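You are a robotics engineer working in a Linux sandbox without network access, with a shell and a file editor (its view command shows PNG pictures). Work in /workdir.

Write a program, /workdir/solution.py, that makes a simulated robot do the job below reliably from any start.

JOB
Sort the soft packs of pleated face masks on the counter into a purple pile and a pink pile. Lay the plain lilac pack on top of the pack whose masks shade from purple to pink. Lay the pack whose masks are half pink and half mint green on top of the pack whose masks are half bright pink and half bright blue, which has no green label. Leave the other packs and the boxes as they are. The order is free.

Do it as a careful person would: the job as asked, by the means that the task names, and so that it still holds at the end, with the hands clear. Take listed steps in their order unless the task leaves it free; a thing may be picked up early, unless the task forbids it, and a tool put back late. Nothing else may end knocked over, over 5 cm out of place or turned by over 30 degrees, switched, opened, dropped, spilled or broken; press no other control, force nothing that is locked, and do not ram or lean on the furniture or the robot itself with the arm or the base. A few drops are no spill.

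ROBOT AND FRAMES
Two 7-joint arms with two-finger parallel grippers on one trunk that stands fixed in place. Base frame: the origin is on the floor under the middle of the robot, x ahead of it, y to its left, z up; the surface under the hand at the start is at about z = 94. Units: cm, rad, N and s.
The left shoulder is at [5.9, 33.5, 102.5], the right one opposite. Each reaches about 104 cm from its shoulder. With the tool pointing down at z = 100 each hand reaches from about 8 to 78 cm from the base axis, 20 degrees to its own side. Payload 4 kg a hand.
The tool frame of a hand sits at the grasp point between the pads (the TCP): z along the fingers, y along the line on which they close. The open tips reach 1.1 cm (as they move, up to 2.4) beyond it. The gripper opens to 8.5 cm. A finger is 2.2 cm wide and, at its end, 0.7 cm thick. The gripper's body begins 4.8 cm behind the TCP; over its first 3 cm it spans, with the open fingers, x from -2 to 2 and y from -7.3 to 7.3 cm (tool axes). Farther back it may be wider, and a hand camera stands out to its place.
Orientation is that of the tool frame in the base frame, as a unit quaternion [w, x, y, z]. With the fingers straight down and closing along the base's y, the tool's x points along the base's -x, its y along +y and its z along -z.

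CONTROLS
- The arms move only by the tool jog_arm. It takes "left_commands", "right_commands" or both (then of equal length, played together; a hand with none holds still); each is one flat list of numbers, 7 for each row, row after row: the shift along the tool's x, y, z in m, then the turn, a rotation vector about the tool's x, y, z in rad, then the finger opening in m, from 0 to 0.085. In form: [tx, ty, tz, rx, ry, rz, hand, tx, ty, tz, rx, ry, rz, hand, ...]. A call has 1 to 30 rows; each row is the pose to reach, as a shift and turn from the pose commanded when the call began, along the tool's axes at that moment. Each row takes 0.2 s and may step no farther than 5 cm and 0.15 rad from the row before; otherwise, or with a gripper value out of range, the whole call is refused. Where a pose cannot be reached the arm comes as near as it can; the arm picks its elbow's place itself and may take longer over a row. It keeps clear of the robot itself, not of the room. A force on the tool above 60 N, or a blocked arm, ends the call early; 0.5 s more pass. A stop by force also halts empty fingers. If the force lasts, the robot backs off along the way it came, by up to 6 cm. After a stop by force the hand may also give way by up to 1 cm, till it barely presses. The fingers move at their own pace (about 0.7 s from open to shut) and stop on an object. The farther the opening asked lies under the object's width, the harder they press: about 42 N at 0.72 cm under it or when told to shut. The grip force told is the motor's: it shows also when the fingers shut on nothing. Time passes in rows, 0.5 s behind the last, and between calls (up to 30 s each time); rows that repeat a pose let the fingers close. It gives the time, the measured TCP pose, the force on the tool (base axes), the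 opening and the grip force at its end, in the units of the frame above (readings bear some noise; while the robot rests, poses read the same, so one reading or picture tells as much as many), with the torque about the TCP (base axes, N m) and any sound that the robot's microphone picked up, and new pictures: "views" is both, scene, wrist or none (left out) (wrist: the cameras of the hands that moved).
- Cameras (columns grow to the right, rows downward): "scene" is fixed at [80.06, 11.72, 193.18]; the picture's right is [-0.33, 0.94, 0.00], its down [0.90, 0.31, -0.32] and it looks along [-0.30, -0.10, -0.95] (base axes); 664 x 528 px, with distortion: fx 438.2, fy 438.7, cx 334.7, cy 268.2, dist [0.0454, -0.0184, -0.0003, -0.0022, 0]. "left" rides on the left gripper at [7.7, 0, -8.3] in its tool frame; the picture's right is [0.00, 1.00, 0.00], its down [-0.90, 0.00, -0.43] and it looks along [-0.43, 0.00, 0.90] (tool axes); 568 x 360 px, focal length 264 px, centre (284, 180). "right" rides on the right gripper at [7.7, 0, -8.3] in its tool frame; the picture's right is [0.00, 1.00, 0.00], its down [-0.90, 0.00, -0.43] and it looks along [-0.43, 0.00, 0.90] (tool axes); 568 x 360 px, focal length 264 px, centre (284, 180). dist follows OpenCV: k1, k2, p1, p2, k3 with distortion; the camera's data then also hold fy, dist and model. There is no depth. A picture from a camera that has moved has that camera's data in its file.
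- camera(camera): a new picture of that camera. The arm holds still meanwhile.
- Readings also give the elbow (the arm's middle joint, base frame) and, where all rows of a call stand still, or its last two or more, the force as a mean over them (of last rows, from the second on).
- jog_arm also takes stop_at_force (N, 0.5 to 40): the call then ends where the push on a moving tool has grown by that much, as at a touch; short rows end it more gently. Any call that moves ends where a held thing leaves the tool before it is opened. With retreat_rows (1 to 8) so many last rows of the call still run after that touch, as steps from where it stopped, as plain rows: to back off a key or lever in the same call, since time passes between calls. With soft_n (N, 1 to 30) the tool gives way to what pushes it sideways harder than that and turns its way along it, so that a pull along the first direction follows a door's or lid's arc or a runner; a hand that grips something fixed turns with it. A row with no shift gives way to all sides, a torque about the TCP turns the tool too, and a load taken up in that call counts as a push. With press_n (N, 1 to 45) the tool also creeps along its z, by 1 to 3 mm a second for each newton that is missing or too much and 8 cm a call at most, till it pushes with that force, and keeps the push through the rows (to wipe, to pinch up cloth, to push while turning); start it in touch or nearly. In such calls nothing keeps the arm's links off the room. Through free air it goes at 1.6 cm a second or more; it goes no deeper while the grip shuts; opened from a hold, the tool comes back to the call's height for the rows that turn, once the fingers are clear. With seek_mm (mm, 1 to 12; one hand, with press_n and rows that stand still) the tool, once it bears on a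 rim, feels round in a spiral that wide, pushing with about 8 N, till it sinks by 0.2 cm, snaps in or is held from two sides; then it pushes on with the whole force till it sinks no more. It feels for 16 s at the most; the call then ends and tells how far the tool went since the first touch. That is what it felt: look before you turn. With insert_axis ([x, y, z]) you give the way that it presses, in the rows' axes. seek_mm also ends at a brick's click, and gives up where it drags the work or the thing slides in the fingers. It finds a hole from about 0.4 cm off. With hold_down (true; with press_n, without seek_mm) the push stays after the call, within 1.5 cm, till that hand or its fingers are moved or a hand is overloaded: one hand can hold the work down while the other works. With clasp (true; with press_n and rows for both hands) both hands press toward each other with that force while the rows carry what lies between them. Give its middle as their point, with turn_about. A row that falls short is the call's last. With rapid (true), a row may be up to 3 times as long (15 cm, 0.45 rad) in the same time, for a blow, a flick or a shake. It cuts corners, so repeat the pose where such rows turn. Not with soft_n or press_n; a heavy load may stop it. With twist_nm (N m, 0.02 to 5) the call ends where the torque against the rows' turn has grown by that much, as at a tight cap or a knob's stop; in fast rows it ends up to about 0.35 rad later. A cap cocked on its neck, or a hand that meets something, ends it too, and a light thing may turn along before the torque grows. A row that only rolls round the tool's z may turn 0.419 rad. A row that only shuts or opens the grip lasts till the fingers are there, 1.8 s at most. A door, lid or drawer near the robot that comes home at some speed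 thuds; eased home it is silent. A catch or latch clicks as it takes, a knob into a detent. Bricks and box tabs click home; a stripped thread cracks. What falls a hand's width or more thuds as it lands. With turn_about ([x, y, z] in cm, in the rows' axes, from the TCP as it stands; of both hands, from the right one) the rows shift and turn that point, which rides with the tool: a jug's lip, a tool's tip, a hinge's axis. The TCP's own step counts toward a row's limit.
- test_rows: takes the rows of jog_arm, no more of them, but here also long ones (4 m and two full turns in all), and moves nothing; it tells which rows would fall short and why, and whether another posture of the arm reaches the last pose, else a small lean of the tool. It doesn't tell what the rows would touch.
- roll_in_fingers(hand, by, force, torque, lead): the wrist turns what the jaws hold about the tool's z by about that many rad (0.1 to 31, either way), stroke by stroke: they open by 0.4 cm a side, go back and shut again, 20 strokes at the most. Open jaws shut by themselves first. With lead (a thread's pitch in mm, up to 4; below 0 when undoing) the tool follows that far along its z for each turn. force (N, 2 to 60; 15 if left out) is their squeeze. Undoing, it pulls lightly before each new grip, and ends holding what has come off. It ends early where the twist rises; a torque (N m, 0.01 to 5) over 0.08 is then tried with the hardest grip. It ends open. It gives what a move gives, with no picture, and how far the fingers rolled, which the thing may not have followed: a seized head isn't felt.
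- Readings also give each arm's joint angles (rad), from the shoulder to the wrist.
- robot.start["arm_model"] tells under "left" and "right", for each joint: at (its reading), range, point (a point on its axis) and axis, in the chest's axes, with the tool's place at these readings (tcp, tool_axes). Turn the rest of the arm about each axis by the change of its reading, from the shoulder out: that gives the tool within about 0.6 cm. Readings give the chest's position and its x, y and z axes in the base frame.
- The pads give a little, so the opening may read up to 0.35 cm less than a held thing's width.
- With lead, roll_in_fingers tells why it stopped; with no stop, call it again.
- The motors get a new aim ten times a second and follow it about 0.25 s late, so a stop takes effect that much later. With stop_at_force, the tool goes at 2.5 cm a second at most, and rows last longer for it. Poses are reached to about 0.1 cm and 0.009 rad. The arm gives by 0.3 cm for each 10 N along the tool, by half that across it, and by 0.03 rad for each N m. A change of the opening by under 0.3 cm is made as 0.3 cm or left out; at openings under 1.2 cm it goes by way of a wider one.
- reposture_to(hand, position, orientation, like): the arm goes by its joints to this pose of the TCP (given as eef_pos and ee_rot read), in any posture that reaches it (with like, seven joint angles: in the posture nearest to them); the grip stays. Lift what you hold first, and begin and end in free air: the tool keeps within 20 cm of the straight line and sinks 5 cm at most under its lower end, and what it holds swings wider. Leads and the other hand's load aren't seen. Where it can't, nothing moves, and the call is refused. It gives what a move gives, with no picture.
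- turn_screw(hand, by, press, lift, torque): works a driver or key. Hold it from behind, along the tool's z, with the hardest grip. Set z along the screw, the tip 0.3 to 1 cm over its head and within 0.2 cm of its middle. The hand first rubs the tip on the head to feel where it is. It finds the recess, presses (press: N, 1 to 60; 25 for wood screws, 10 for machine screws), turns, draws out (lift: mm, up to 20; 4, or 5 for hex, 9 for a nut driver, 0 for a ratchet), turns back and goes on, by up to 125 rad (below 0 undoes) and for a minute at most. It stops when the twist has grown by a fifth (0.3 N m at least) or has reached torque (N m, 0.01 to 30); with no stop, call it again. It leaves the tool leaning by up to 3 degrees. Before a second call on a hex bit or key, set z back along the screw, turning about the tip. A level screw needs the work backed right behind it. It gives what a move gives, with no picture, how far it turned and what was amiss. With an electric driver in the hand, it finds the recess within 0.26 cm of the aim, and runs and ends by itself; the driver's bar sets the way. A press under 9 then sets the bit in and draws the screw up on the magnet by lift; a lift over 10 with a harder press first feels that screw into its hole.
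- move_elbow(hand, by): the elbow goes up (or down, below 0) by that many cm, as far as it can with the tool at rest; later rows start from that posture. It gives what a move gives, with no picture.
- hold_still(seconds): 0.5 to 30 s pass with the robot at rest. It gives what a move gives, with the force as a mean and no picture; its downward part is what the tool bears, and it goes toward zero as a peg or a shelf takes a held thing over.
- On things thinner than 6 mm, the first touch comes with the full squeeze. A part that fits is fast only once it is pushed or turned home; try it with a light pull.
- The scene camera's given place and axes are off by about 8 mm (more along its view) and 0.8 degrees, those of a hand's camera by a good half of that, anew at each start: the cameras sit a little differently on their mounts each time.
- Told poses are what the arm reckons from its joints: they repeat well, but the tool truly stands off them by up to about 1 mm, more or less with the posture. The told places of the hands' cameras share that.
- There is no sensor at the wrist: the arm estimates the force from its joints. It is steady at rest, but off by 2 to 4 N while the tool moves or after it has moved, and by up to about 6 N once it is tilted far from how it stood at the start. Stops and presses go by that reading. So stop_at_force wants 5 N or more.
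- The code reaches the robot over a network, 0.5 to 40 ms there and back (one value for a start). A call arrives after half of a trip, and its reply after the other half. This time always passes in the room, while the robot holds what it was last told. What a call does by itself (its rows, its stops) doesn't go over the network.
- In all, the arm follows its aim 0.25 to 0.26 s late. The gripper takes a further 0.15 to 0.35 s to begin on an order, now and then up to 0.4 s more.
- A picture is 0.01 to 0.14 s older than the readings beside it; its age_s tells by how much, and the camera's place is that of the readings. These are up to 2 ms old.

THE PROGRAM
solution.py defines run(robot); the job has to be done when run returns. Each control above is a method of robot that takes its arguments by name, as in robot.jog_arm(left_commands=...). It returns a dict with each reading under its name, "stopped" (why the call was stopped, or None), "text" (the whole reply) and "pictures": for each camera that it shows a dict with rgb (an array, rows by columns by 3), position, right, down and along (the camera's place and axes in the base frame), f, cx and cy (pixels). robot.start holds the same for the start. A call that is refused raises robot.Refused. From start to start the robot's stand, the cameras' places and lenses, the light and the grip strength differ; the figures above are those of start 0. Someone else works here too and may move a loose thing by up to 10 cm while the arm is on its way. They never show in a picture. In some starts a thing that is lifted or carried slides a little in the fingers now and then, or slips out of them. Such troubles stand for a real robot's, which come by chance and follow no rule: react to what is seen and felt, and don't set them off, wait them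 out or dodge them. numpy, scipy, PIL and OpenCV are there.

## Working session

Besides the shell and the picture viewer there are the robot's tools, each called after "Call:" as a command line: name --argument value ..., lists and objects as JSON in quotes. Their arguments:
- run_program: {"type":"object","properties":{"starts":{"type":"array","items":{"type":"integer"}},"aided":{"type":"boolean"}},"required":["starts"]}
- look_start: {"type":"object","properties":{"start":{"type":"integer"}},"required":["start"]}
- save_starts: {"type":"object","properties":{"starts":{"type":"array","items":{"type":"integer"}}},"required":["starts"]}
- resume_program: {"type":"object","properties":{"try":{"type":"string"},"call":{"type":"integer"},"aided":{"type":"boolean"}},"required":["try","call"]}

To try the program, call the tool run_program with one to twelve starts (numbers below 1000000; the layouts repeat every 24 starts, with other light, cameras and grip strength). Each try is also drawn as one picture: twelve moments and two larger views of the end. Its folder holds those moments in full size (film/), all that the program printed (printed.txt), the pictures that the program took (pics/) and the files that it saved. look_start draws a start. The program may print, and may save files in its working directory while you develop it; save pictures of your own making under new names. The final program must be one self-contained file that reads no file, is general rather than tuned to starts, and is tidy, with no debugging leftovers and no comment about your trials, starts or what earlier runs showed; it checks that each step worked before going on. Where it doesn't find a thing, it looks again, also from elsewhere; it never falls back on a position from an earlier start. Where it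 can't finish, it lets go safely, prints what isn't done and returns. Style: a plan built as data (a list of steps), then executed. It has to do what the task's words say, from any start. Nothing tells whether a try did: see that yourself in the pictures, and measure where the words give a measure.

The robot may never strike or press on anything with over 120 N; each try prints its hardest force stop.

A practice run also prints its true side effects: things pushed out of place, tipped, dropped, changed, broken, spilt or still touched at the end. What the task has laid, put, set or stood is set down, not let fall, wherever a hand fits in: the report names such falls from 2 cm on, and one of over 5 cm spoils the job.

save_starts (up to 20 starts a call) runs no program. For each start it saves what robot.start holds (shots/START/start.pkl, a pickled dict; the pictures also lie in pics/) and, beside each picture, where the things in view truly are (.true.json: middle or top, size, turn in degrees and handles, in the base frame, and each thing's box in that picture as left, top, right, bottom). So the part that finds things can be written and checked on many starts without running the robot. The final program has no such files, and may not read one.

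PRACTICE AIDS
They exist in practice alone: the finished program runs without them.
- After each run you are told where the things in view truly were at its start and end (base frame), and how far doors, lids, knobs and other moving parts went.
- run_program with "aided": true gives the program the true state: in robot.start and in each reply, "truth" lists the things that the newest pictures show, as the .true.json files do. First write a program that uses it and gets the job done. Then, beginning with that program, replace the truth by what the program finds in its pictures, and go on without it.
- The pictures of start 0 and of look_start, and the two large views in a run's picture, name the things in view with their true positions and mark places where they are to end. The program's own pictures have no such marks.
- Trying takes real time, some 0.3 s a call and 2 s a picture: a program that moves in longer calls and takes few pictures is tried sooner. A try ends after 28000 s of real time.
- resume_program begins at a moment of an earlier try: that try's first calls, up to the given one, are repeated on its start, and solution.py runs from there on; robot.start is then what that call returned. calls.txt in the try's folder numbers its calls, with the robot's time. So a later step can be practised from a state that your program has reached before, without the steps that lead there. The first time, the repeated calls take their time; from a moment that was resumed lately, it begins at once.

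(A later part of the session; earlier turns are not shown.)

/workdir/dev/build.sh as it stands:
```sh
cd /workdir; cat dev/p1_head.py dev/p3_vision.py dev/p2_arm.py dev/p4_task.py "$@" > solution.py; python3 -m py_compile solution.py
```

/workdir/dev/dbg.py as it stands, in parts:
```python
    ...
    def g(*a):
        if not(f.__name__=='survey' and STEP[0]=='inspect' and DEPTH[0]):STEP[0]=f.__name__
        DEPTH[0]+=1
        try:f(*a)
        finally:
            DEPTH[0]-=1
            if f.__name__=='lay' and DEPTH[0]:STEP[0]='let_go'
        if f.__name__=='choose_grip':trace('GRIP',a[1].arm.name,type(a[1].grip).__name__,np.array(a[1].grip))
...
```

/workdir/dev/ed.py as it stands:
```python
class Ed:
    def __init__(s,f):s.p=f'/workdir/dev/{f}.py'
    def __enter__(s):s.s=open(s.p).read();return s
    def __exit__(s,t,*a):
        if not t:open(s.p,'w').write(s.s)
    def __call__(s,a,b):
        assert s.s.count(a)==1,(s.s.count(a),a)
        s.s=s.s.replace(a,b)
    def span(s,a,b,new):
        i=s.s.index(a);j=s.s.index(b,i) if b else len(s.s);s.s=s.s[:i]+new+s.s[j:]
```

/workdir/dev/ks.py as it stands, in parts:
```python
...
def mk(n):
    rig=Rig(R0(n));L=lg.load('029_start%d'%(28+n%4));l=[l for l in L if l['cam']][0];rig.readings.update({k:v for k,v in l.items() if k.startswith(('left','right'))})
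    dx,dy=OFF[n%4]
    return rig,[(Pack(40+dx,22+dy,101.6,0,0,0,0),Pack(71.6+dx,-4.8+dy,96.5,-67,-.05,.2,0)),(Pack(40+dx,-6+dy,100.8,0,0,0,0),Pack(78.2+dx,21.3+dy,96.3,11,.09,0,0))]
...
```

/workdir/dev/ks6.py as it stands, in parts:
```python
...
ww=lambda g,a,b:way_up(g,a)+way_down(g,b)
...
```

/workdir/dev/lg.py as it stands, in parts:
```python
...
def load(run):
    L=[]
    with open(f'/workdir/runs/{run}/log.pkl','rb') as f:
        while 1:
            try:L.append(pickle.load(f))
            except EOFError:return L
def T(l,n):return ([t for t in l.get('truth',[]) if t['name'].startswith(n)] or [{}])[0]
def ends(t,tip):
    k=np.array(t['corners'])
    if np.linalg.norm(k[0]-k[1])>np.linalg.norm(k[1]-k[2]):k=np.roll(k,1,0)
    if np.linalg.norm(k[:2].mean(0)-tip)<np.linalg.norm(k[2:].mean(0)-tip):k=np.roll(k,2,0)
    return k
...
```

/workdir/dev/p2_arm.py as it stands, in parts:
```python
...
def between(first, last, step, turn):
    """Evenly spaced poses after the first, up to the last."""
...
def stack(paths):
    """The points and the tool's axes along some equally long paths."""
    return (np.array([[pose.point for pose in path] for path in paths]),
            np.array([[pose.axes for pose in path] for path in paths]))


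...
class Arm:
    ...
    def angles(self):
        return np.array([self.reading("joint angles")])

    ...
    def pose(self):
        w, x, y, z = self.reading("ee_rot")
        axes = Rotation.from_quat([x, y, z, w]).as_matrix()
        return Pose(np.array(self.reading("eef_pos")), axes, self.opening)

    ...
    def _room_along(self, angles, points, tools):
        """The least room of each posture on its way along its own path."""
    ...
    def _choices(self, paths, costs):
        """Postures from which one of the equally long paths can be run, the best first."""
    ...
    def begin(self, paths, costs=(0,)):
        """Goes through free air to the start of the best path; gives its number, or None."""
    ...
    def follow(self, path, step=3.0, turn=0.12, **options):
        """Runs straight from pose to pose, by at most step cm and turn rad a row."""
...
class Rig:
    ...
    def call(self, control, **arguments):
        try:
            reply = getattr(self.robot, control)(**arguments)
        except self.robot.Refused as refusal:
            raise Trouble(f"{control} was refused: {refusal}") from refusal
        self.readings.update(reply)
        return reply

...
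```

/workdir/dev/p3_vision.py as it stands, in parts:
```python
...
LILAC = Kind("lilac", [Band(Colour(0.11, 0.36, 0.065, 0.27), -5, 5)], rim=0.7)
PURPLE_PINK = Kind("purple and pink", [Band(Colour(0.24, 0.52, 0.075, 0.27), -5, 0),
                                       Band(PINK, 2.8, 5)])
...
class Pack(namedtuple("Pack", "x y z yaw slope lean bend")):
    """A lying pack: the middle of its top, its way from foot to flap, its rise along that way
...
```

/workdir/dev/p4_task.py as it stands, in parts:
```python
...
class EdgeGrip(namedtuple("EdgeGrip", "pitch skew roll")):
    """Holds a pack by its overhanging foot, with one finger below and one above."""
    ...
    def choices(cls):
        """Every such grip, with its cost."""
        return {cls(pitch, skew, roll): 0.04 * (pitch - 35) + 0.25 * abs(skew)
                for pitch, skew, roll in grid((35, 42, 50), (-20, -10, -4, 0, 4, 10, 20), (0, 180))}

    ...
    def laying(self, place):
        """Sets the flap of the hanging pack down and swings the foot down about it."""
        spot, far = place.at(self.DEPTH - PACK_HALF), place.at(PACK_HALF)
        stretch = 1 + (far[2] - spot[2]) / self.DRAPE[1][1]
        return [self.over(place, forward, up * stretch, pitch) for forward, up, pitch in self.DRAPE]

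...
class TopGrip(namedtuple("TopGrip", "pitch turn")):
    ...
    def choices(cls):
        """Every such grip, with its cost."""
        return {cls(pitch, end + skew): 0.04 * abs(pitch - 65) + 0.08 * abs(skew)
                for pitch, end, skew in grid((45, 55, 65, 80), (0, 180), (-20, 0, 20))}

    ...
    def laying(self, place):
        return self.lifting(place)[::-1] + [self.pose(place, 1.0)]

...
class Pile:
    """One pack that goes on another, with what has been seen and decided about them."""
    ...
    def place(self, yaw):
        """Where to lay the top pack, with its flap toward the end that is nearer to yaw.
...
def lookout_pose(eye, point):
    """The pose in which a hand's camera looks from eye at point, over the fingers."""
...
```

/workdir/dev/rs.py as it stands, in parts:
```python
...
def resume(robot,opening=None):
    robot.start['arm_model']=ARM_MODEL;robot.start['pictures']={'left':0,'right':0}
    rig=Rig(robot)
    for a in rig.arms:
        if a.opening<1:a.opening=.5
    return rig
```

```bash
cd /workdir; cat dev/pm.py; python3 dev/lg.py 051_start62 left | cut -c1-200; python3 dev/lg.py 052_start65 left | tail -9 | cut -c1-200
```

```text
import sys;sys.path.insert(0,'/workdir/dev')
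from lg import *;from mont import mont;import cv2
L=load(sys.argv[1]);I=[int(a)-1 for a in sys.argv[2:]] or [i for i,l in enumerate(L) if l['pic']]
ims=[np.ascontiguousarray((255*(L[i]['pic']['rgb'][...,::-1]/255)**.7).astype('uint8')) for i in I]
for i,m in zip(I,ims):cv2.putText(m,f"{i+1} {L[i]['step']} {L[i]['cam']}",(3,14),0,.5,(0,255,255))
mont(ims,3,1)
1 survey 2 [ 34.2  15.6 114.6] 8.51 c [  0.    0.  -13.3]
2 survey 7 [ 43.4  44.1 127.5] 8.51 c [ 26.   -7.8 -26.2]
3 survey 12 [ 43.4  44.1 127.5] 8.51 c [ 25.9  -8.  -26.2]
6 choose 28 [ 34.5  17.7 119.3] 8.51 c [ 10.5  -0.8 -18. ]
9 take 29 [ 39.5  21.1 107.9] 8.51 c [ 5.5 -4.  -6.6]
12 take 31 [ 34.4  17.1 101.1] 8.51 c [10.6 -0.   0.2]
14 take 33 [ 38.8  17.  101.2] 8.51 c [ 6.3  0.1 -0.1] flap [18.8  0.3 -0.5] foot [-6.3  6.1 -0.5] [-6.2 -6.3 -0.3] 101.8
15 take 37 [ 35.3  17.1 102. ] 0.2 c [ 9.5 -0.  -0.6] flap [22.  -0.1 -1.2] foot [-2.3  5.9  1.4] [-2.6 -5.9  1.2] 103.7
16 lift 42 [ 54.   16.9 126.8] 0.2 c [ 3.3 -1.  -9.3] flap [  6.1  -1.8 -21.3] foot [-2.5  5.5  0.9] [-2.9 -6.1  0.9] 128.0
18 carry 47 [ 78.8 -14.4 119.7] 0.23 c [ 2.1 -2.2 -9.8] flap [-0.6 -7.6 -7.8] foot [ 3.9  4.  -8.3] [-1.4  5.5  0.2] 120.4
21 lay 53 [73.5 -0.9 99.1] 0.2 c [ 8.5 -4.  -1.5] flap [17.7 -7.3 -1.7] foot [-0.2  5.3  1.2] [-4.3 -5.9  0.7] 100.6
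23 lay 58 [ 79.2 -14.2 119.7] 0.2 c [ 1.5 -2.5 -8.8] flap [  3.3  -4.4 -17.6] foot [0.4 6.1 0.4] [-5.7 -4.2  1.3] 121.3
24 lay 64 [74.3  0.9 99.9] 0.2 c [ 7.4 -4.7 -1.2] flap [15.6 -9.5 -1.7] foot [0.7 6.3 0.9] [-4.9 -4.2  2.8] 102.9
26 let_go 67 [ 74.7   0.2 100.4] 5.04 c [ 6.1 -4.6 -1.4] flap [14.  -9.7 -0.7] foot [-0.3  6.5  1.7] [-6.6 -4.1  1.4] 102.4
27 let_go 69 [73.8  1.2 99.3] 5.04 c [ 6.6 -4.8 -0.6] flap [14.3 -9.5 -0.8] foot [-0.2  6.4  2.1] [-6.6 -4.2  1.3] 101.6
28 let_go 71 [72.2  2.9 99.6] 5.04 c [ 6.9 -4.4 -1. ] flap [16.6 -9.3 -2.7] foot [-0.6  6.6  2.1] [-6.5 -4.3  1.2] 102.0
30 let_go 74 [70.8  4.4 99.7] 0.16 c [ 7.8 -4.5 -1.4] flap [ 18.5 -10.1  -2.8] foot [0.8 6.2 2. ] [-3.9 -4.1  3.8] 103.7
31 let_go 79 [ 83.1  -8.7 124.7] 0.2 c [ 2.2 -1.9 -8.4] flap [  5.1  -3.9 -17.1] foot [-0.6  6.4  0.8] [-5.5 -4.1  1.5] 126.4
32 lay 85 [ 74.2   0.9 100.1] 0.2 c [ 7.4 -3.7 -1.3] flap [16.1 -7.6 -1.5] foot [-0.2  6.5  1. ] [-4.8 -4.5  2.4] 102.7
34 let_go 88 [ 75.8  -0.9 104.6] 4.03 c [ 6.1 -4.  -4.9] flap [14.4 -8.3 -6.7] foot [-0.9  6.6 -1. ] [-6.3 -4.5 -0.3] 104.7
35 let_go 89 [ 70.8   4.6 104.4] 4.03 c [12.4 -4.4 -6.5] flap [21.  -8.5 -4.9] foot [ 4.   6.2 -6.9] [-1.  -5.1 -8.7] 100.5
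37 let_go 91 [ 70.3   5.  117.6] 4.03 c [ 12.9  -4.3 -19.7] flap [ 21.6  -8.4 -18.1] foot [  4.6   6.3 -20.1] [ -0.4  -4.9 -21.9] 100.4
39 inspec 96 [ 43.4  44.1 127.5] 8.51 c [ 59.6  12.1 -29.6] flap [ 69.2  11.5 -28.1] foot [ 47.9  18.8 -29.9] [ 47.6   6.5 -31.8] 100.2
47 take 108 [ 43.4  44.1 127.5] 8.51 c [ 59.5  12.4 -29.7] flap [ 69.1  12.  -28.1] foot [ 47.8  19.  -29.9] [ 47.5   6.7 -31.8] 100.2
18 carry 40 [ 68.8 -14.4 120. ] 0.29 c [ 3.5 -0.7 -8.3] flap [  6.5  -1.6 -20.1] foot [-2.7  6.4  0.5] [-3.4 -5.8  1. ] 121.3
22 lay 46 [63.4 -1.  99.1] 0.26 c [ 9.1 -0.8 -1.3] flap [21.5 -2.2 -2.6] foot [-2.1  6.5  1.7] [-3.7 -5.6  0.6] 101.0
24 let_go 49 [63.8 -1.8 99.4] 5.06 c [ 8.8 -1.2 -1.8] flap [21.2 -2.9 -3.1] foot [-2.5  6.6  0.7] [-4.5 -5.5 -1.1] 100.4
25 let_go 51 [63.3 -0.6 98.4] 5.06 c [10.1 -1.4 -1.1] flap [22.5 -3.2 -2.1] foot [-1.3  6.7 -0. ] [-3.2 -5.5 -1.9] 99.0
26 let_go 53 [62.4  1.7 98.7] 5.06 c [12.6 -1.2 -2. ] flap [24.9 -2.6 -3.4] foot [ 1.   6.6 -1.1] [-0.7 -5.7 -2.6] 98.3
28 let_go 56 [ 61.5   3.6 116.6] 5.06 c [ 14.7  -1.2 -19.9] flap [ 27.1  -2.7 -21.3] foot [  3.2   6.7 -19. ] [  1.5  -5.6 -20.6] 98.3
29 inspec 58 [ 61.6   3.6 116.6] 8.51 c [ 14.7  -1.2 -19.9] flap [ 27.   -2.8 -21.3] foot [  3.1   6.7 -19. ] [  1.4  -5.6 -20.6] 98.3
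30 inspec 62 [ 43.4  44.1 127.5] 8.51 c [ 58.9   2.6 -30.8] flap [ 71.4   1.6 -32.2] foot [ 47.    9.9 -29.9] [ 45.9  -2.5 -31.5] 98.3
35 choose 73 [ 43.5  44.1 127.5] 8.51 c [ 58.9   2.7 -30.8] flap [ 71.4   1.8 -32.2] foot [ 47.   10.  -29.9] [ 45.9  -2.4 -31.5] 98.3
```

```bash
cd /workdir; python3 - <<'E'
import sys;sys.path.insert(0,'dev')
from lg import *
import glob,os
for r in sorted(glob.glob('runs/05[12]*')):
    L=load(os.path.basename(r))
    for i,l in enumerate(L[:50]):
        if l['control']=='jog_arm' and l['step'] in('lift','carry') and l['left_opening']<1:print(r[5:],l['step'],l['time'],l['left_joint angles'],l['left_grasp_force'])
E
python3 dev/pm.py 051_start62 17 19 20 22 25 29 33 36 41
```

```text
051_start54 lift 42.6 [-0.901, 0.456, -2.154, 1.92, 1.606, 1.304, 0.009] 8.8
051_start54 carry 47.8 [-0.033, 1.353, -1.993, 0.785, 1.121, 0.77, 2.112] 9.0
051_start58 lift 42.7 [-0.885, 0.438, -2.135, 1.909, 1.6, 1.325, -0.01] 0.2
051_start58 carry 47.2 [-0.031, 1.346, -1.993, 0.799, 1.131, 0.764, 2.089] 0.5
051_start61 lift 93.3 [0.178, -0.414, -0.494, 1.763, 0.209, 1.248, -0.71] 3.3
051_start61 carry 97.8 [0.325, 0.785, -0.367, 0.354, -0.126, 1.513, 0.639] 2.8
051_start62 lift 42.3 [-0.841, 0.475, -2.14, 1.911, 1.621, 1.367, 0.003] 5.1
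051_start62 carry 46.9 [-0.03, 1.358, -2.007, 0.808, 1.15, 0.771, 2.082] 5.7
051_start63 lift 46.0 [-0.892, 0.459, -2.304, 1.97, -1.583, -1.484, -0.049] 11.0
051_start63 carry 50.6 [-0.105, 1.391, -2.059, 1.065, -1.78, -0.74, 1.822] 11.8
051_start64 lift 55.4 [1.237, -0.396, 0.274, 2.046, 1.321, 1.012, 0.115] 9.9
051_start64 carry 60.1 [2.873, -0.88, 2.096, 1.157, 2.55, -0.546, -0.166] 9.9
051_start65 lift 75.8 [2.044, -0.435, 0.49, 2.039, 1.414, 1.588, -0.089] 7.3
051_start65 carry 80.5 [2.861, -1.251, 1.297, 1.344, 1.264, 0.539, 1.614] 7.4
051_start66 lift 35.9 [-0.904, 0.414, -2.128, 1.906, 1.581, 1.299, -0.005] 1.1
051_start66 carry 40.5 [-0.033, 1.347, -1.97, 0.806, 1.112, 0.75, 2.091] 1.4
052_start61 lift 36.8 [1.925, -0.419, 0.435, 2.042, 1.396, 1.506, -0.068] 1.0
052_start61 carry 41.8 [2.871, -1.246, 1.295, 1.312, 1.229, 0.55, 1.651] 0.3
052_start64 lift 37.1 [-1.084, 0.546, -2.45, 2.012, 1.552, 1.473, 0.037] 10.0
052_start64 carry 42.4 [-0.211, 1.372, -2.039, 1.124, 1.262, 0.742, 1.861] 10.3
052_start65 lift 35.4 [1.922, -0.401, 0.442, 2.039, 1.389, 1.517, -0.08] 1.3
052_start65 carry 40.2 [2.985, -0.719, 2.293, 1.333, 2.08, -0.475, 0.141] 1.6
052_start68 lift 41.6 [1.658, -0.471, 0.473, 2.063, 1.435, 1.26, 0.044] 11.3
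052_start68 carry 46.3 [2.922, -0.787, 2.313, 1.199, 2.225, -0.606, 0.03] 11.3
052_start69 lift 36.4 [-0.878, 0.449, -2.463, 2.007, 1.489, 1.641, -0.099] 10.9
052_start69 carry 40.9 [-0.202, 1.295, -1.855, 1.29, 1.368, 0.546, 1.573] 10.1
052_start70 lift 42.8 [-0.817, 0.485, -2.136, 1.918, 1.634, 1.391, -0.009] 0.6
052_start70 carry 47.3 [-0.042, 1.365, -1.981, 0.841, 1.166, 0.738, 2.056] 0.7
```

View /workdir/dev/v.png

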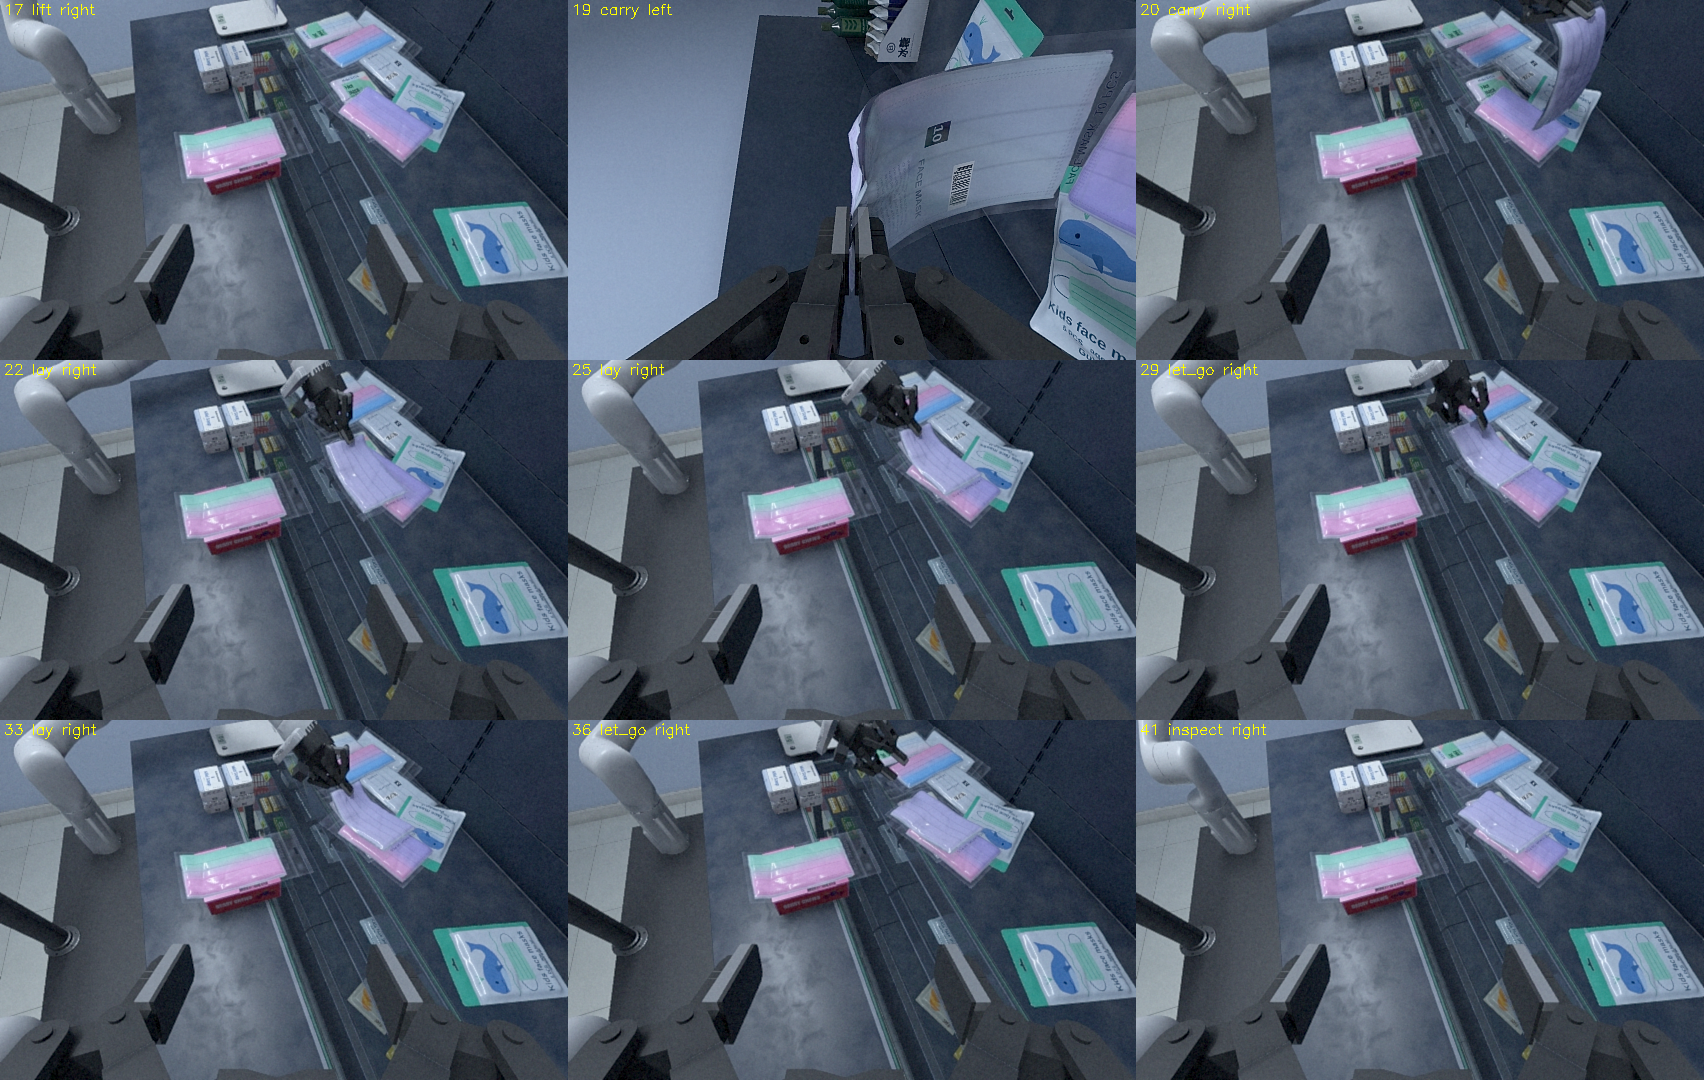

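```bash
cd /workdir; cat > dev/tk.py <<'E'
"""hang at the end of the carry, and length after each lay"""
import sys;sys.path.insert(0,'/workdir/dev')
from lg import *
import glob,os
runs=[os.path.basename(r) for a in sys.argv[1:] for r in sorted(glob.glob('/workdir/runs/'+a+'*'))]
for h,n in(('left','lilac'),('right','pink and g')):
  for run in runs:
    try:L=load(run)
    except Exception:continue
    o=[run,h[0]]
    for i,l in enumerate(L[:-1]):
        if l['control']!='jog_arm' or i==0 or l[h+'_opening']>1 or np.abs(np.array(l[h+'_eef_pos'])-L[i-1][h+'_eef_pos']).max()<.1:continue
        p=np.array(l[h+'_eef_pos']);A=Rotation.from_quat(np.roll(l[h+'_ee_rot'],-1)).as_matrix();tip=p+2.4*A[:,2];t=T(l,n)
        if 'corners' not in t:continue
        u=A[:,2]*[1,1,0];u/=np.linalg.norm(u)+1e-9;M=np.array([u,np.cross([0,0,1],u),[0,0,1]])
        if l['step'] in('lift','carry'):o+=[l['step'],M@(t['centre']-tip)]
        if l['step']=='lay' and L[i+1]['cam']:k=ends(t,tip);o+=['len %.1f'%np.linalg.norm(k[:2].mean(0)-k[2:].mean(0))]
    print(*o)
E
python3 dev/tk.py 03[5-9] 040 041 05
```

```text
035_start34 l
036_start40 l
036_start41 l
036_start42 l
036_start43 l
036_start44 l
036_start45 l
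036_start46 l
036_start47 l
037_start47 l
038_start47 l
039_start48 l lift [ 3.  -0.  -8.7] carry [ 2.8  0.1 -8.7] len 24.8
039_start49 l lift [ 2.9 -0.7 -8.8] carry [ 2.3 -0.4 -9. ] len 24.8
039_start50 l lift [  2.4  -0.  -10.2] carry [  1.3   0.4 -10.1] len 21.2
039_start51 l lift [ 3.3 -0.2 -9. ] carry [ 3.5 -1.1 -8.8] len 24.8
039_start52 l lift [ 2.9 -0.7 -8.5] carry [ 3.1 -0.5 -8.3] len 25.0
039_start53 l lift [ 2.2 -0.3 -0.2] carry [ 2.3  0.  -0.8] len 23.1
039_start54 l lift [ 2.6 -0.9 -8.7] carry [ 2.5 -1.2 -8.7] len 24.8
039_start55 l lift [ 3.  -0.3 -8.6] carry [ 1.4 -0.2 -8.6] len 20.8
041_start51 l lift [ 2.9 -0.6 -9. ]
041_start53 l lift [ 5.2  0.6 -7.3] len 24.3
041_start54 l lift [ 2.8  0.1 -8.6] len 24.9 lift [ -4.2 -27.7 -22.2]
041_start56 l lift [ 2.9 -0.5 -9.6]
041_start57 l lift [ 3.  -0.3 -8.8] len 21.1
041_start58 l lift [ 2.7 -0.7 -9.7] len 21.1
041_start59 l lift [ 3.4 -0.  -8.8] len 21.1
041_start60 l lift [ 2.8 -0.9 -9.5] len 24.6
050_start54 l
051_start54 l lift [ 3.5 -0.4 -8.9] carry [ 3.2  0.4 -8.9] len 24.7
051_start58 l lift [  2.6   0.4 -10.3] carry [  1.9  -0.1 -10.2] len 21.2
051_start61 l lift [ 2.1 -0.5 -0.2] carry [ 2.1 -0.2 -0.4] len 23.8
051_start62 l lift [ 3.3 -1.  -9.3] carry [ 2.1 -2.2 -9.8] len 21.3 len 21.0 len 20.7
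051_start63 l lift [ 4.  -0.4 -7.6] carry [ 4.4  0.  -7. ] len 24.5
051_start64 l lift [ 3.2 -0.5 -8.3] carry [ 3.7 -1.2 -8.3] len 24.5
051_start65 l lift [ 3.4  0.1 -8.8] carry [ 3.8  1.3 -8.8] len 24.7
051_start66 l lift [ 2.8  0.2 -9. ] carry [ 2.8  0.2 -9. ] len 20.8
052_start61 l lift [  2.6  -1.1 -10.6] carry [  1.6  -0.9 -10.4] len 21.2
052_start64 l lift [ 3.2 -0.3 -8.3] carry [ 4.3  0.1 -7.4] len 24.7
052_start65 l lift [ 3.3 -0.6 -8.5] carry [ 3.5 -0.7 -8.3] len 24.9
052_start68 l lift [ 3.4 -0.  -8. ] carry [ 4.  -0.3 -7.6] len 24.6
052_start69 l lift [ 3.7  0.2 -7.6] carry [ 3.9  0.5 -7.3] len 24.3
052_start70 l lift [ 3.1  0.3 -9. ] carry [ 2.4  0.7 -8.9] len 21.0
035_start34 r
036_start40 r
036_start41 r
036_start42 r
036_start43 r
036_start44 r
036_start45 r
036_start46 r
036_start47 r
037_start47 r
038_start47 r
039_start48 r lift [ 4.3 -0.4 -9.1] carry [ 4.  -1.1 -9.4] len 24.5
039_start49 r lift [ 3.5  0.1 -8. ] carry [ 3.2  0.  -8.1] len 24.4
039_start50 r lift [ 3.8 -0.1 -8.1] carry [ 3.6 -0.3 -8.1] len 24.5
039_start51 r lift [ 4.3 -0.3 -7.5] carry [ 4.3 -0.5 -7.3] len 24.2
039_start52 r lift [ 4.2 -0.7 -7.5] carry [ 4.2 -0.8 -7.4] len 24.4
039_start53 r lift [ 3.7 -0.4 -8.6] carry [ 4.  -0.6 -8.4] len 24.3
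039_start54 r lift [ 4.5  0.4 -7.3] carry [ 4.2  0.6 -7.3] len 24.3
039_start55 r lift [ 3.9  0.3 -8.4] carry [ 4.  -0.1 -8.3] len 24.6
041_start51 r lift [ 3.9 -0.5 -8.6] len 24.2
041_start53 r lift [ 3.4 -0.4 -8.7] len 24.4
041_start54 r lift [ 5.1  2.6 -7.3] len 24.4 len 25.2 len 25.2 len 25.2
041_start56 r lift [ 4.3 -1.2 -8.1] len 24.7
041_start57 r lift [ 5.4 -1.5 -7.8] len 24.2 len 24.4
041_start58 r lift [ 5.1 -1.2 -7.3] len 24.4
041_start59 r lift [ 3.9 -0.4 -7.9] len 24.5
041_start60 r lift [ 4.  -0.3 -8.1] len 24.5
050_start54 r
051_start54 r lift [ 5.5 -1.6 -7.3] carry [ 5.  -3.5 -7.1] len 24.6
051_start58 r lift [ 3.9 -1.6 -7.9] carry [ 3.8 -2.1 -7.9] len 24.5 len 24.3
051_start61 r lift [ 4.1 -0.7 -8.8] carry [ 3.7 -1.1 -8.8] len 24.5
051_start62 r lift [ 5.3  0.7 -7.1] carry [ 5.9  1.  -6.5] len 24.1
051_start63 r lift [ 4.7 -0.3 -7.3] carry [ 5.1 -0.  -6.9] len 24.3
051_start64 r lift [ 5.  -0.  -7.8] carry [ 5.7 -1.3 -7.5] len 24.6
051_start65 r lift [ 4.4 -1.7 -7.6] carry [ 3.8 -1.9 -7.6] len 24.3
051_start66 r lift [ 4.2 -0.8 -7.2] carry [ 5.  -1.  -7.2] len 24.5 len 24.6
052_start61 r lift [ 4.5 -0.5 -8.3] carry [ 4.4  0.  -8.2] len 24.6
052_start64 r lift [ 4.9 -1.7 -7.5] carry [ 4.9  0.5 -7.3] len 24.5
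052_start65 r lift [ 4.3 -0.2 -8.7] carry [ 4.   0.  -8.6] len 24.4
052_start68 r lift [ 5.1  0.2 -7. ] carry [ 5.   0.3 -7. ] len 24.4
052_start69 r lift [ 5.  -0.6 -8.3] carry [ 5.4 -0.  -7.7] len 24.5
052_start70 r lift [ 3.2 -1.  -8.7] carry [ 3.4 -1.1 -8.6] len 24.4
```

```bash
cd /workdir; cat dev/am.py dev/rs.py dev/xb.py dev/xc.py; for r in 052_start70 052_start61 051_start66 051_start58; do grep -E "carry|purple" runs/$r/trace.txt | head -3 | cut -c1-150; done; grep -n "DRAPE =" -A1 dev/p4_*.py dev/x*.py dev/e*.py
```

```text
ARM_MODEL = {'left': {'at': [-0.28885, 0.21886, -0.80791, 1.42175, 0.159, 1.56539, 2.63231], 'range': [[-3.05433, 3.05433], [-2.19911, 2.19911], [-3.05433, 3.05433], [0.03491, 2.53073], [-3.05433, 3.05433], [-2.04204, 2.04204], [-3.05433, 3.05433]], 'point': [[6.0, 33.0, -12.84], [5.85, 33.52, 0.0], [10.04, 35.43, 20.54], [14.12, 36.18, 41.17], [32.03, 25.5, 41.2], [41.27, 20.33, 41.17], [41.31, 20.32, 24.42]], 'axis': [[0.0, 0.0, -1.0], [-0.2848, 0.9586, 0.0], [0.2081, 0.0618, 0.9761], [0.4796, 0.8633, -0.1569], [0.8739, -0.4861, -0.0034], [0.4861, 0.8739, 0.0015], [0.0025, 0.0003, -1.0]], 'slides': [False, False, False, False, False, False, False], 'tcp': [41.34, 20.32, 10.22], 'tool_axes': [[-1.0, -0.0016, -0.0025], [-0.0016, 1.0, 0.0003], [0.0025, 0.0003, -1.0]]}, 'right': {'at': [0.54, 0.20211, -0.17855, 1.30132, 0.03508, 1.64096, 2.42985], 'range': [[-3.05433, 3.05433], [-2.19911, 2.19911], [-3.05433, 3.05433], [0.03491, 2.53073], [-3.05433, 3.05433], [-2.04204, 2.04204], [-3.05433, 3.05433]], 'point': [[6.0, -33.0, -12.84], [6.28, -33.46, 0.0], [10.23, -31.84, 20.61], [13.43, -29.18, 41.24], [28.75, -15.11, 42.73], [36.73, -8.19, 43.48], [36.72, -8.17, 26.74]], 'axis': [[0.0, 0.0, 1.0], [-0.5142, 0.8577, 0.0], [-0.1721, -0.1032, -0.9797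], [-0.6552, 0.7546, 0.0356], [-0.7549, -0.6521, -0.0705], [-0.6537, 0.7567, 0.0007], [0.0002, -0.0007, 1.0]], 'slides': [False, False, False, False, False, False, False], 'tcp': [36.71, -8.16, 12.53], 'tool_axes': [[-1.0, -0.0008, 0.0002], [-0.0008, 1.0, 0.0007], [-0.0002, 0.0007, -1.0]]}}
mount_error=lambda *a:np.zeros(3)
def resume(robot,opening=None):
    robot.start['arm_model']=ARM_MODEL;robot.start['pictures']={'left':0,'right':0}
    rig=Rig(robot)
    for a in rig.arms:
        if a.opening<1:a.opening=.5
    return rig
def show(rig,tag):
    rig.call('camera',camera='left');t=T(rig,'pink and g');a=rig.arms[1];p=a.pose;op=a.reading('opening')
    n=p.axes[:,1]*np.sign(p.axes[2,1]);tip=p.point+tip_reach(op)*p.axes[:,2]-op/2*n
    if 'corners' not in t:print(tag,t.get('centre'),tip);return
    k=np.array(t['corners']);k=k[np.argsort(np.linalg.norm(k-tip,axis=1))];f=k[:2].mean(0);e=k[0]-k[1]
    print(tag,t['centre'],'tip',tip,'depth %.1f off %.2f'%((tip-f)@p.axes[:,2],(f-tip)@n),'piv %.0f'%np.degrees(np.arctan(e@p.axes[:,2]/(e@p.axes[:,0]))),'footz',k[:2,2])
def setup(robot):
    rig=resume(robot);STEP[0]='let_go';p=Pile(PINK_MINT,PINK_BLUE);p.bottom=Pack(83.1,16.8,96.3,-169.6,-.09,.03,0)
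    return rig,rig.arms[1],EdgeGrip(35,0,0),p.place(10)
def tr(rig,tag):
    rig.call('camera',camera='right');print(tag,rig.arms[0].pose.point,rig.arms[0].reading('wrist_force'),*[(t['name'][:11],t['centre']) for t in rig.readings['truth'] if t['name'].startswith(('pink and','lil','purp','green-l'))])
def run(robot):
    rig=resume(robot);a=rig.arms[0];top=Pack(77.5,16.1,96.7,8,.1,-.07,0);place=Pack(83.1,16.8,96.3,10.4,.09,0,0);g=TopGrip(60,-15)
    path=[g.pose(top,u,3) for u in(18,4,1.2,-2.5)]+[g.pose(place,u,3) for u in(0,18)]
    print(a.begin([path]));a.follow(path[1:3],step=2);a.jog(between(path[2],path[3],.2,.1),stop_at_force=5);tr(rig,'touch')
    end=g.pose(place,0,3);end=end._replace(point=np.append(end.point[:2],a.pose.point[2]+.5))
    a.jog(between(a.pose,end,.3,.03),press_n=4,insert_axis=(-UP@end.axes).tolist());tr(rig,'slid')
    a.follow(path[-1:],step=1.5);tr(rig,'up')
   fit 4 purple and pink [ 76.4 -10.   96.7 113. ] [ 0.08 -0.18 -0.32  9.    0.81  0.73] foot [ 81.22 -21.43  97.02]
18 carry jog_ 47.3 left [ 78.1 -12.2 119.1] op 0.44 F [1.2, 3.0, 1.7] 
   fit 20 purple and pink [ 76.2  -9.9  96.7 111.9] [ 0.08 -0.18 -0.32  9.    0.13  0.76] foot [ 80.8  -21.33  97.02]
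   fit 5 purple and pink [ 66.7  -9.9  97.  112.6] [-0.01 -0.17  0.23  9.    0.76  0.82] foot [ 71.49 -21.34  96.07]
19 carry jog_ 41.8 left [ 68.5 -12.  120.9] op 0.36 F [0.1, 2.0, -3.0] 
   fit 21 purple and pink [ 66.9 -10.   97.  112.8] [-0.01 -0.17  0.23  9.    0.07  0.83] foot [ 71.7  -21.43  96.07]
   fit 6 purple and pink [ 76.3 -10.3  97.1 112.6] [ 0.06 -0.18 -0.29  9.    0.83  0.74] foot [ 81.04 -21.7   97.6 ]
19 carry jog_ 40.5 left [ 78.1 -12.3 120.1] op 0.24 F [0.5, -2.4, -0.9] 
   fit 21 purple and pink [ 76.1 -10.1  97.1 112.3] [ 0.06 -0.18 -0.29  9.    0.11  0.76] foot [ 80.82 -21.57  97.6 ]
   fit 5 purple and pink [ 76.5  -9.8  97.4 112.9] [ 0.04 -0.18 -0.13  9.    0.83  0.75] foot [ 81.35 -21.29  97.46]
18 carry jog_ 47.2 left [ 78.2 -11.9 120.5] op 0.4 F [-1.2, 1.5, 0.5] 
   fit 20 purple and pink [ 76.5  -9.6  97.4 111. ] [ 0.04 -0.18 -0.13  9.    0.13  0.76] foot [ 80.97 -21.22  97.46]
dev/p4_old.py:12:DRAPE = [(15.5, 23, 15), (15, 19.5, 15), (10.5, 17, 24), (6.5, 13.5, 32), (3.2, 9, 36), (1, 4.5, 38),
dev/p4_old.py-13-         (0, 1.7, 38)]
--
dev/p4_task.py:25:    DRAPE = [(14.5, 23, 12), (15, 19.5, 15), (10.5, 17, 24), (6.5, 13.5, 32), (3.2, 9, 36),
dev/p4_task.py-26-             (1, 4.5, 38), (0, 1.7, 38)]
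--
dev/p4_v39.py:25:    DRAPE = [(14.5, 23, 12), (15, 19.5, 15), (10.5, 17, 24), (6.5, 13.5, 32), (3.2, 9, 36),
dev/p4_v39.py-26-             (1, 4.5, 38), (0, 1.7, 38)]
--
dev/p4_v41.py:25:    DRAPE = [(9, 30, 16), (14.5, 23, 12), (15, 19.5, 15), (10.5, 17, 24), (6.5, 13.5, 32),
dev/p4_v41.py-26-             (3.2, 9, 36), (1, 4.5, 38), (0, 1.7, 38)]
--
dev/p4_v51.py:25:    DRAPE = [(14.5, 23, 12), (15, 19.5, 15), (10.5, 17, 24), (6.5, 13.5, 32), (3.2, 9, 36),
dev/p4_v51.py-26-             (1, 4.5, 38), (0, 1.7, 38)]
```

```bash
cd /workdir; cat > dev/xd.py <<'E'
def film(rig,path,step=1.2):
    a=rig.arms[0];ims=[]
    def shot():
        rig.call('camera',camera='right');ims.append(rig.readings['pictures']['right']['rgb'][20:280,130:450,::-1])
        t=T(rig,'lilac');k=np.array(t['corners']);print(a.pose.point,t['centre'],np.linalg.norm(k-np.roll(k,1,0),axis=1).max().round(1))
    shot()
    for p in path:a.follow([p],step=step,turn=.07);shot()
    while len(ims)%4:ims.append(ims[0]*0)
    cv2.imwrite('side.png',(255*(np.vstack([np.hstack(ims[i:i+4]) for i in range(0,len(ims),4)])/255)**.6).astype('uint8'))
def run(robot):
    rig=resume(robot);a=rig.arms[0];g=EdgeGrip(42,0,180);p=Pile(LILAC,PURPLE_PINK);p.bottom=Pack(76.2,-9.9,96.7,111.9,.08,-.18,-.32);aim=p.place(-67)
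    print(rig.arms[1].begin([[lookout_pose((46,-26,116),(78,-11,106))]]))
    L=g.laying(aim);film(rig,between(L[0],L[1],1.3,1)+between(L[1],L[2],2,1)+between(L[2],L[3],3,1)+L[4:])
E
sh dev/build.sh dev/dbg.py dev/am.py dev/rs.py dev/xd.py
```

```text
(no output)
```

Call:
resume_program --try "052_start70" --call 21 --aided true

```text
start 70: the program ran to its end; ended at 60 s after 23 calls; force stops 0; side effects: masks lilac is still touched; picture: runs/053_start70/film.png
truly, at the start (base frame, cm): lilac mask pack middle [45.0, 17.0, 101.3], turned -90.0 degrees; purple and pink mask pack middle [76.6, -9.8, 96.2], turned 23.0 degrees; pink and green mask pack middle [45.1, -11.0, 100.5], turned -90.0 degrees; pink and blue mask pack middle [83.2, 16.3, 96.0], turned 101.0 degrees; soap box middle [43.5, 17.0, 99.1], turned -90.0 degrees; pink sweets box middle [43.5, -11.0, 96.7], turned 0.0 degrees; berry chew bar middle [43.0, -11.0, 95.2], turned -1.0 degrees; soap box middle [43.5, 17.0, 95.7], turned -90.0 degrees; berry chew bar middle [45.5, -11.0, 95.2], turned 0.0 degrees; soap box middle [50.5, 17.0, 99.1], turned -90.0 degrees; berry chew bar middle [48.0, -11.0, 95.2], turned 1.0 degrees; soap box middle [50.5, 17.0, 95.7], turned -90.0 degrees; kitchen scale tare button middle [50.9, 37.5, 95.9], slid to -0.0 (shut 0.0, open 0.2); kitchen scale middle [59.5, 43.0, 94.9], turned -90.0 degrees
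truly, at the end (base frame, cm): lilac mask pack middle [77.5, -8.7, 98.5]; purple and pink mask pack middle [76.5, -9.8, 96.2], turned 23.0 degrees; pink and green mask pack middle [45.1, -11.0, 100.5], turned -90.0 degrees; pink and blue mask pack middle [83.2, 16.4, 96.0], turned 101.0 degrees; green-label mask pack middle [77.0, -2.0, 95.5], turned 6.0 degrees; white mask pack middle [90.8, 1.5, 95.3], turned -167.0 degrees; kids mask pack middle [88.2, -11.2, 96.5], turned 128.0 degrees; soap box middle [50.5, 17.0, 99.1], turned -90.0 degrees; white mask pack middle [92.1, 18.7, 95.8], turned -170.0 degrees; soap box middle [50.5, 17.0, 95.7], turned -90.0 degrees; berry chew bar middle [48.0, -11.0, 95.2], turned 1.0 degrees; green-label mask pack middle [79.3, 27.8, 95.2], turned 95.0 degrees; berry chew bar middle [45.5, -11.0, 95.2], turned 0.0 degrees; pink sweets box middle [43.5, -11.0, 96.7], turned 0.0 degrees; berry chew bar middle [43.0, -11.0, 95.2], turned -1.0 degrees; soap box middle [43.5, 17.0, 99.1], turned -90.0 degrees
truly, parts that move: kitchen scale tare button slides from 0 (shut) to 2 (open) mm: -0 at the start, -0 to -0 on the way, -0 at the end
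None
[ 78.2 -12.1 119.1] [80.6, -16.3, 109.7] 16.5
[ 78.  -12.1 118.3] [80.7, -16.8, 109.2] 16.6
[ 78.2 -12.3 117.3] [81.2, -17.2, 108.4] 16.8
[ 78.2 -12.5 116.2] [81.3, -17.5, 107.4] 16.9
[ 77.7 -11.1 115.6] [80.9, -16.5, 106.6] 20.7
[ 77.2  -9.8 114.9] [80.5, -15.4, 106.0] 21.1
[ 76.6  -8.5 114.3] [79.9, -14.5, 105.5] 21.4
[ 75.8  -6.7 112.8] [79.4, -13.3, 104.3] 21.4
[ 75.2  -4.9 111.5] [79.0, -12.0, 103.4] 21.5
[ 74.   -2.  107.4] [78.3, -10.3, 101.1] 21.5
[ 73.2   0.1 103.4] [77.8, -9.0, 99.2] 21.1
[ 72.8   0.9 100.9] [77.5, -8.7, 98.5] 21.2
```

View /workdir/runs/053_start70/side.png

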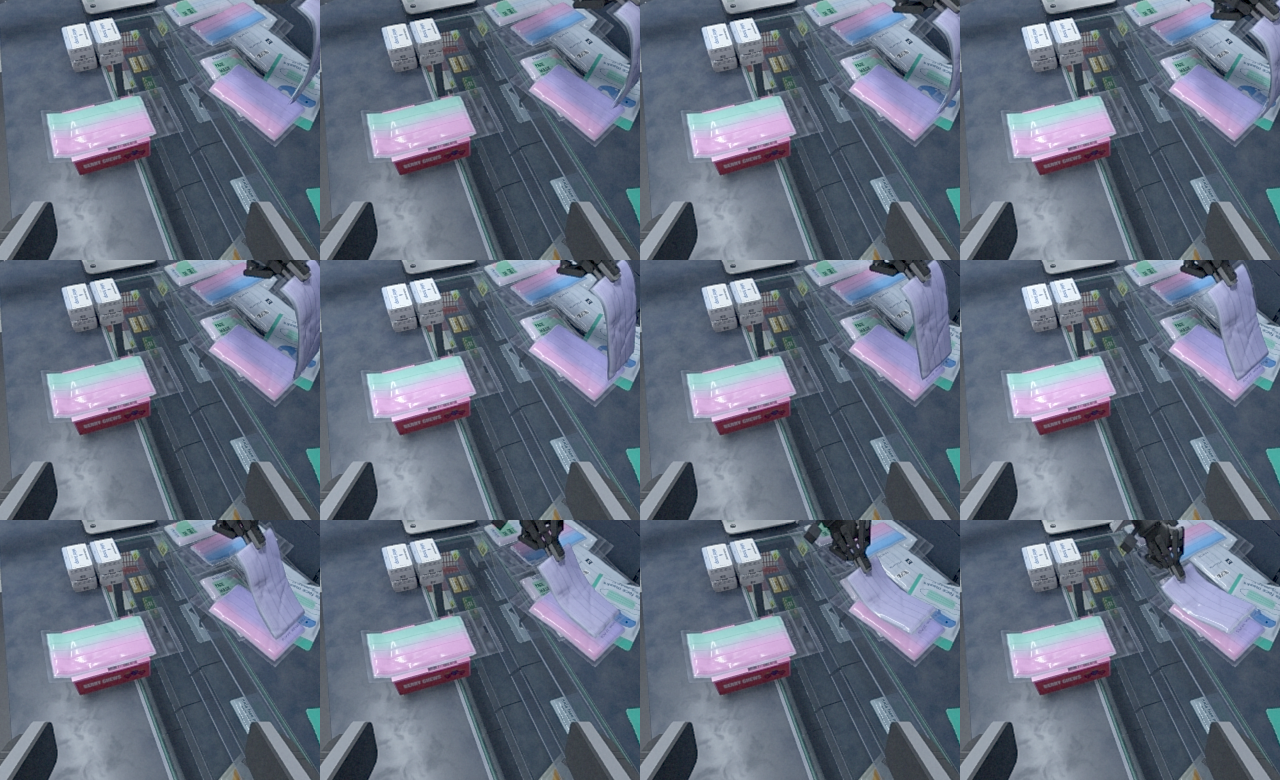

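```bash
cd /workdir/dev; cat > ks8.py <<'E'
from ks6 import *
rest=EdgeGrip.DRAPE[2:]
V=[[(14.5,23,12),(15,19.5,15)],[(15,26,12),(14,20.5,15)],[(16,26,12),(14,20,15)],[(14.5,25.5,12),(13.5,20,15)],[(17,26,12),(14,20,15)]]
def job(a):
    n,i=a;rig,J=mk(n);arm=rig.arms[i];o=[]
    for v in V:
        EdgeGrip.DRAPE=v+rest
        G,C=zip(*EdgeGrip.choices().items());paths=[ww(g,*J[i]) for g in G];ch=arm._choices(paths,C)
        if not ch:o.append('none');continue
        c=ch[0];o.append(f'{np.array(G[c.number])} {arm._room_along(c.angles[None],*stack([paths[c.number]]))[0]:.1f}')
    return f'{n} {arm.name} '+' | '.join(o)
from multiprocessing import Pool
print(*Pool().map(job,[(n,i) for i in(0,1) for n in range(4)]),sep='\n')
E
time python3 ks8.py
```

```text
0 left [ 50   0 180] 1.8 | [ 50   0 180] 1.7 | [ 50   0 180] 1.7 | [ 50   0 180] 1.7 | [ 50   0 180] 1.7
1 left [ 50   0 180] 2.3 | [ 50   0 180] 2.6 | [ 50   0 180] 2.6 | [ 50   0 180] 2.5 | [50  0  0] 2.4
2 left [ 50   0 180] 2.8 | [ 42   0 180] 2.7 | [ 42   0 180] 2.7 | [ 42   0 180] 2.7 | [ 42   0 180] 2.7
3 left [50  0  0] 3.1 | [50  0  0] 3.2 | [ 50   0 180] 3.1 | [ 50   0 180] 3.1 | [ 50   0 180] 3.0
0 right [50  0  0] 2.2 | [50  0  0] 2.2 | [50  0  0] 2.2 | [50  0  0] 2.2 | [50  4  0] 3.7
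1 right [50  0  0] 2.9 | [50  0  0] 2.9 | [50  0  0] 2.9 | [50  0  0] 2.9 | [50  0  0] 2.9
2 right [35  0  0] 3.2 | [35  0  0] 4.3 | [35  4  0] 2.8 | [35  0  0] 4.3 | [35  4  0] 2.7
3 right [35  0  0] 3.3 | [35  0  0] 3.3 | [35  0  0] 3.3 | [35  0  0] 3.3 | [35  0  0] 3.3
real	1m30.366s
user	2m39.135s
sys	0m10.489s
```

```bash
cd /workdir/dev; python3 - <<'E'
from ed import Ed
with Ed('p4_task') as R:
    R('DRAPE = [(14.5, 23, 12), (15, 19.5, 15),','DRAPE = [(15, 26, 12), (14, 20.5, 15),')
E
cd ..; sh dev/build.sh dev/dbg.py
```

```text
(no output)
```

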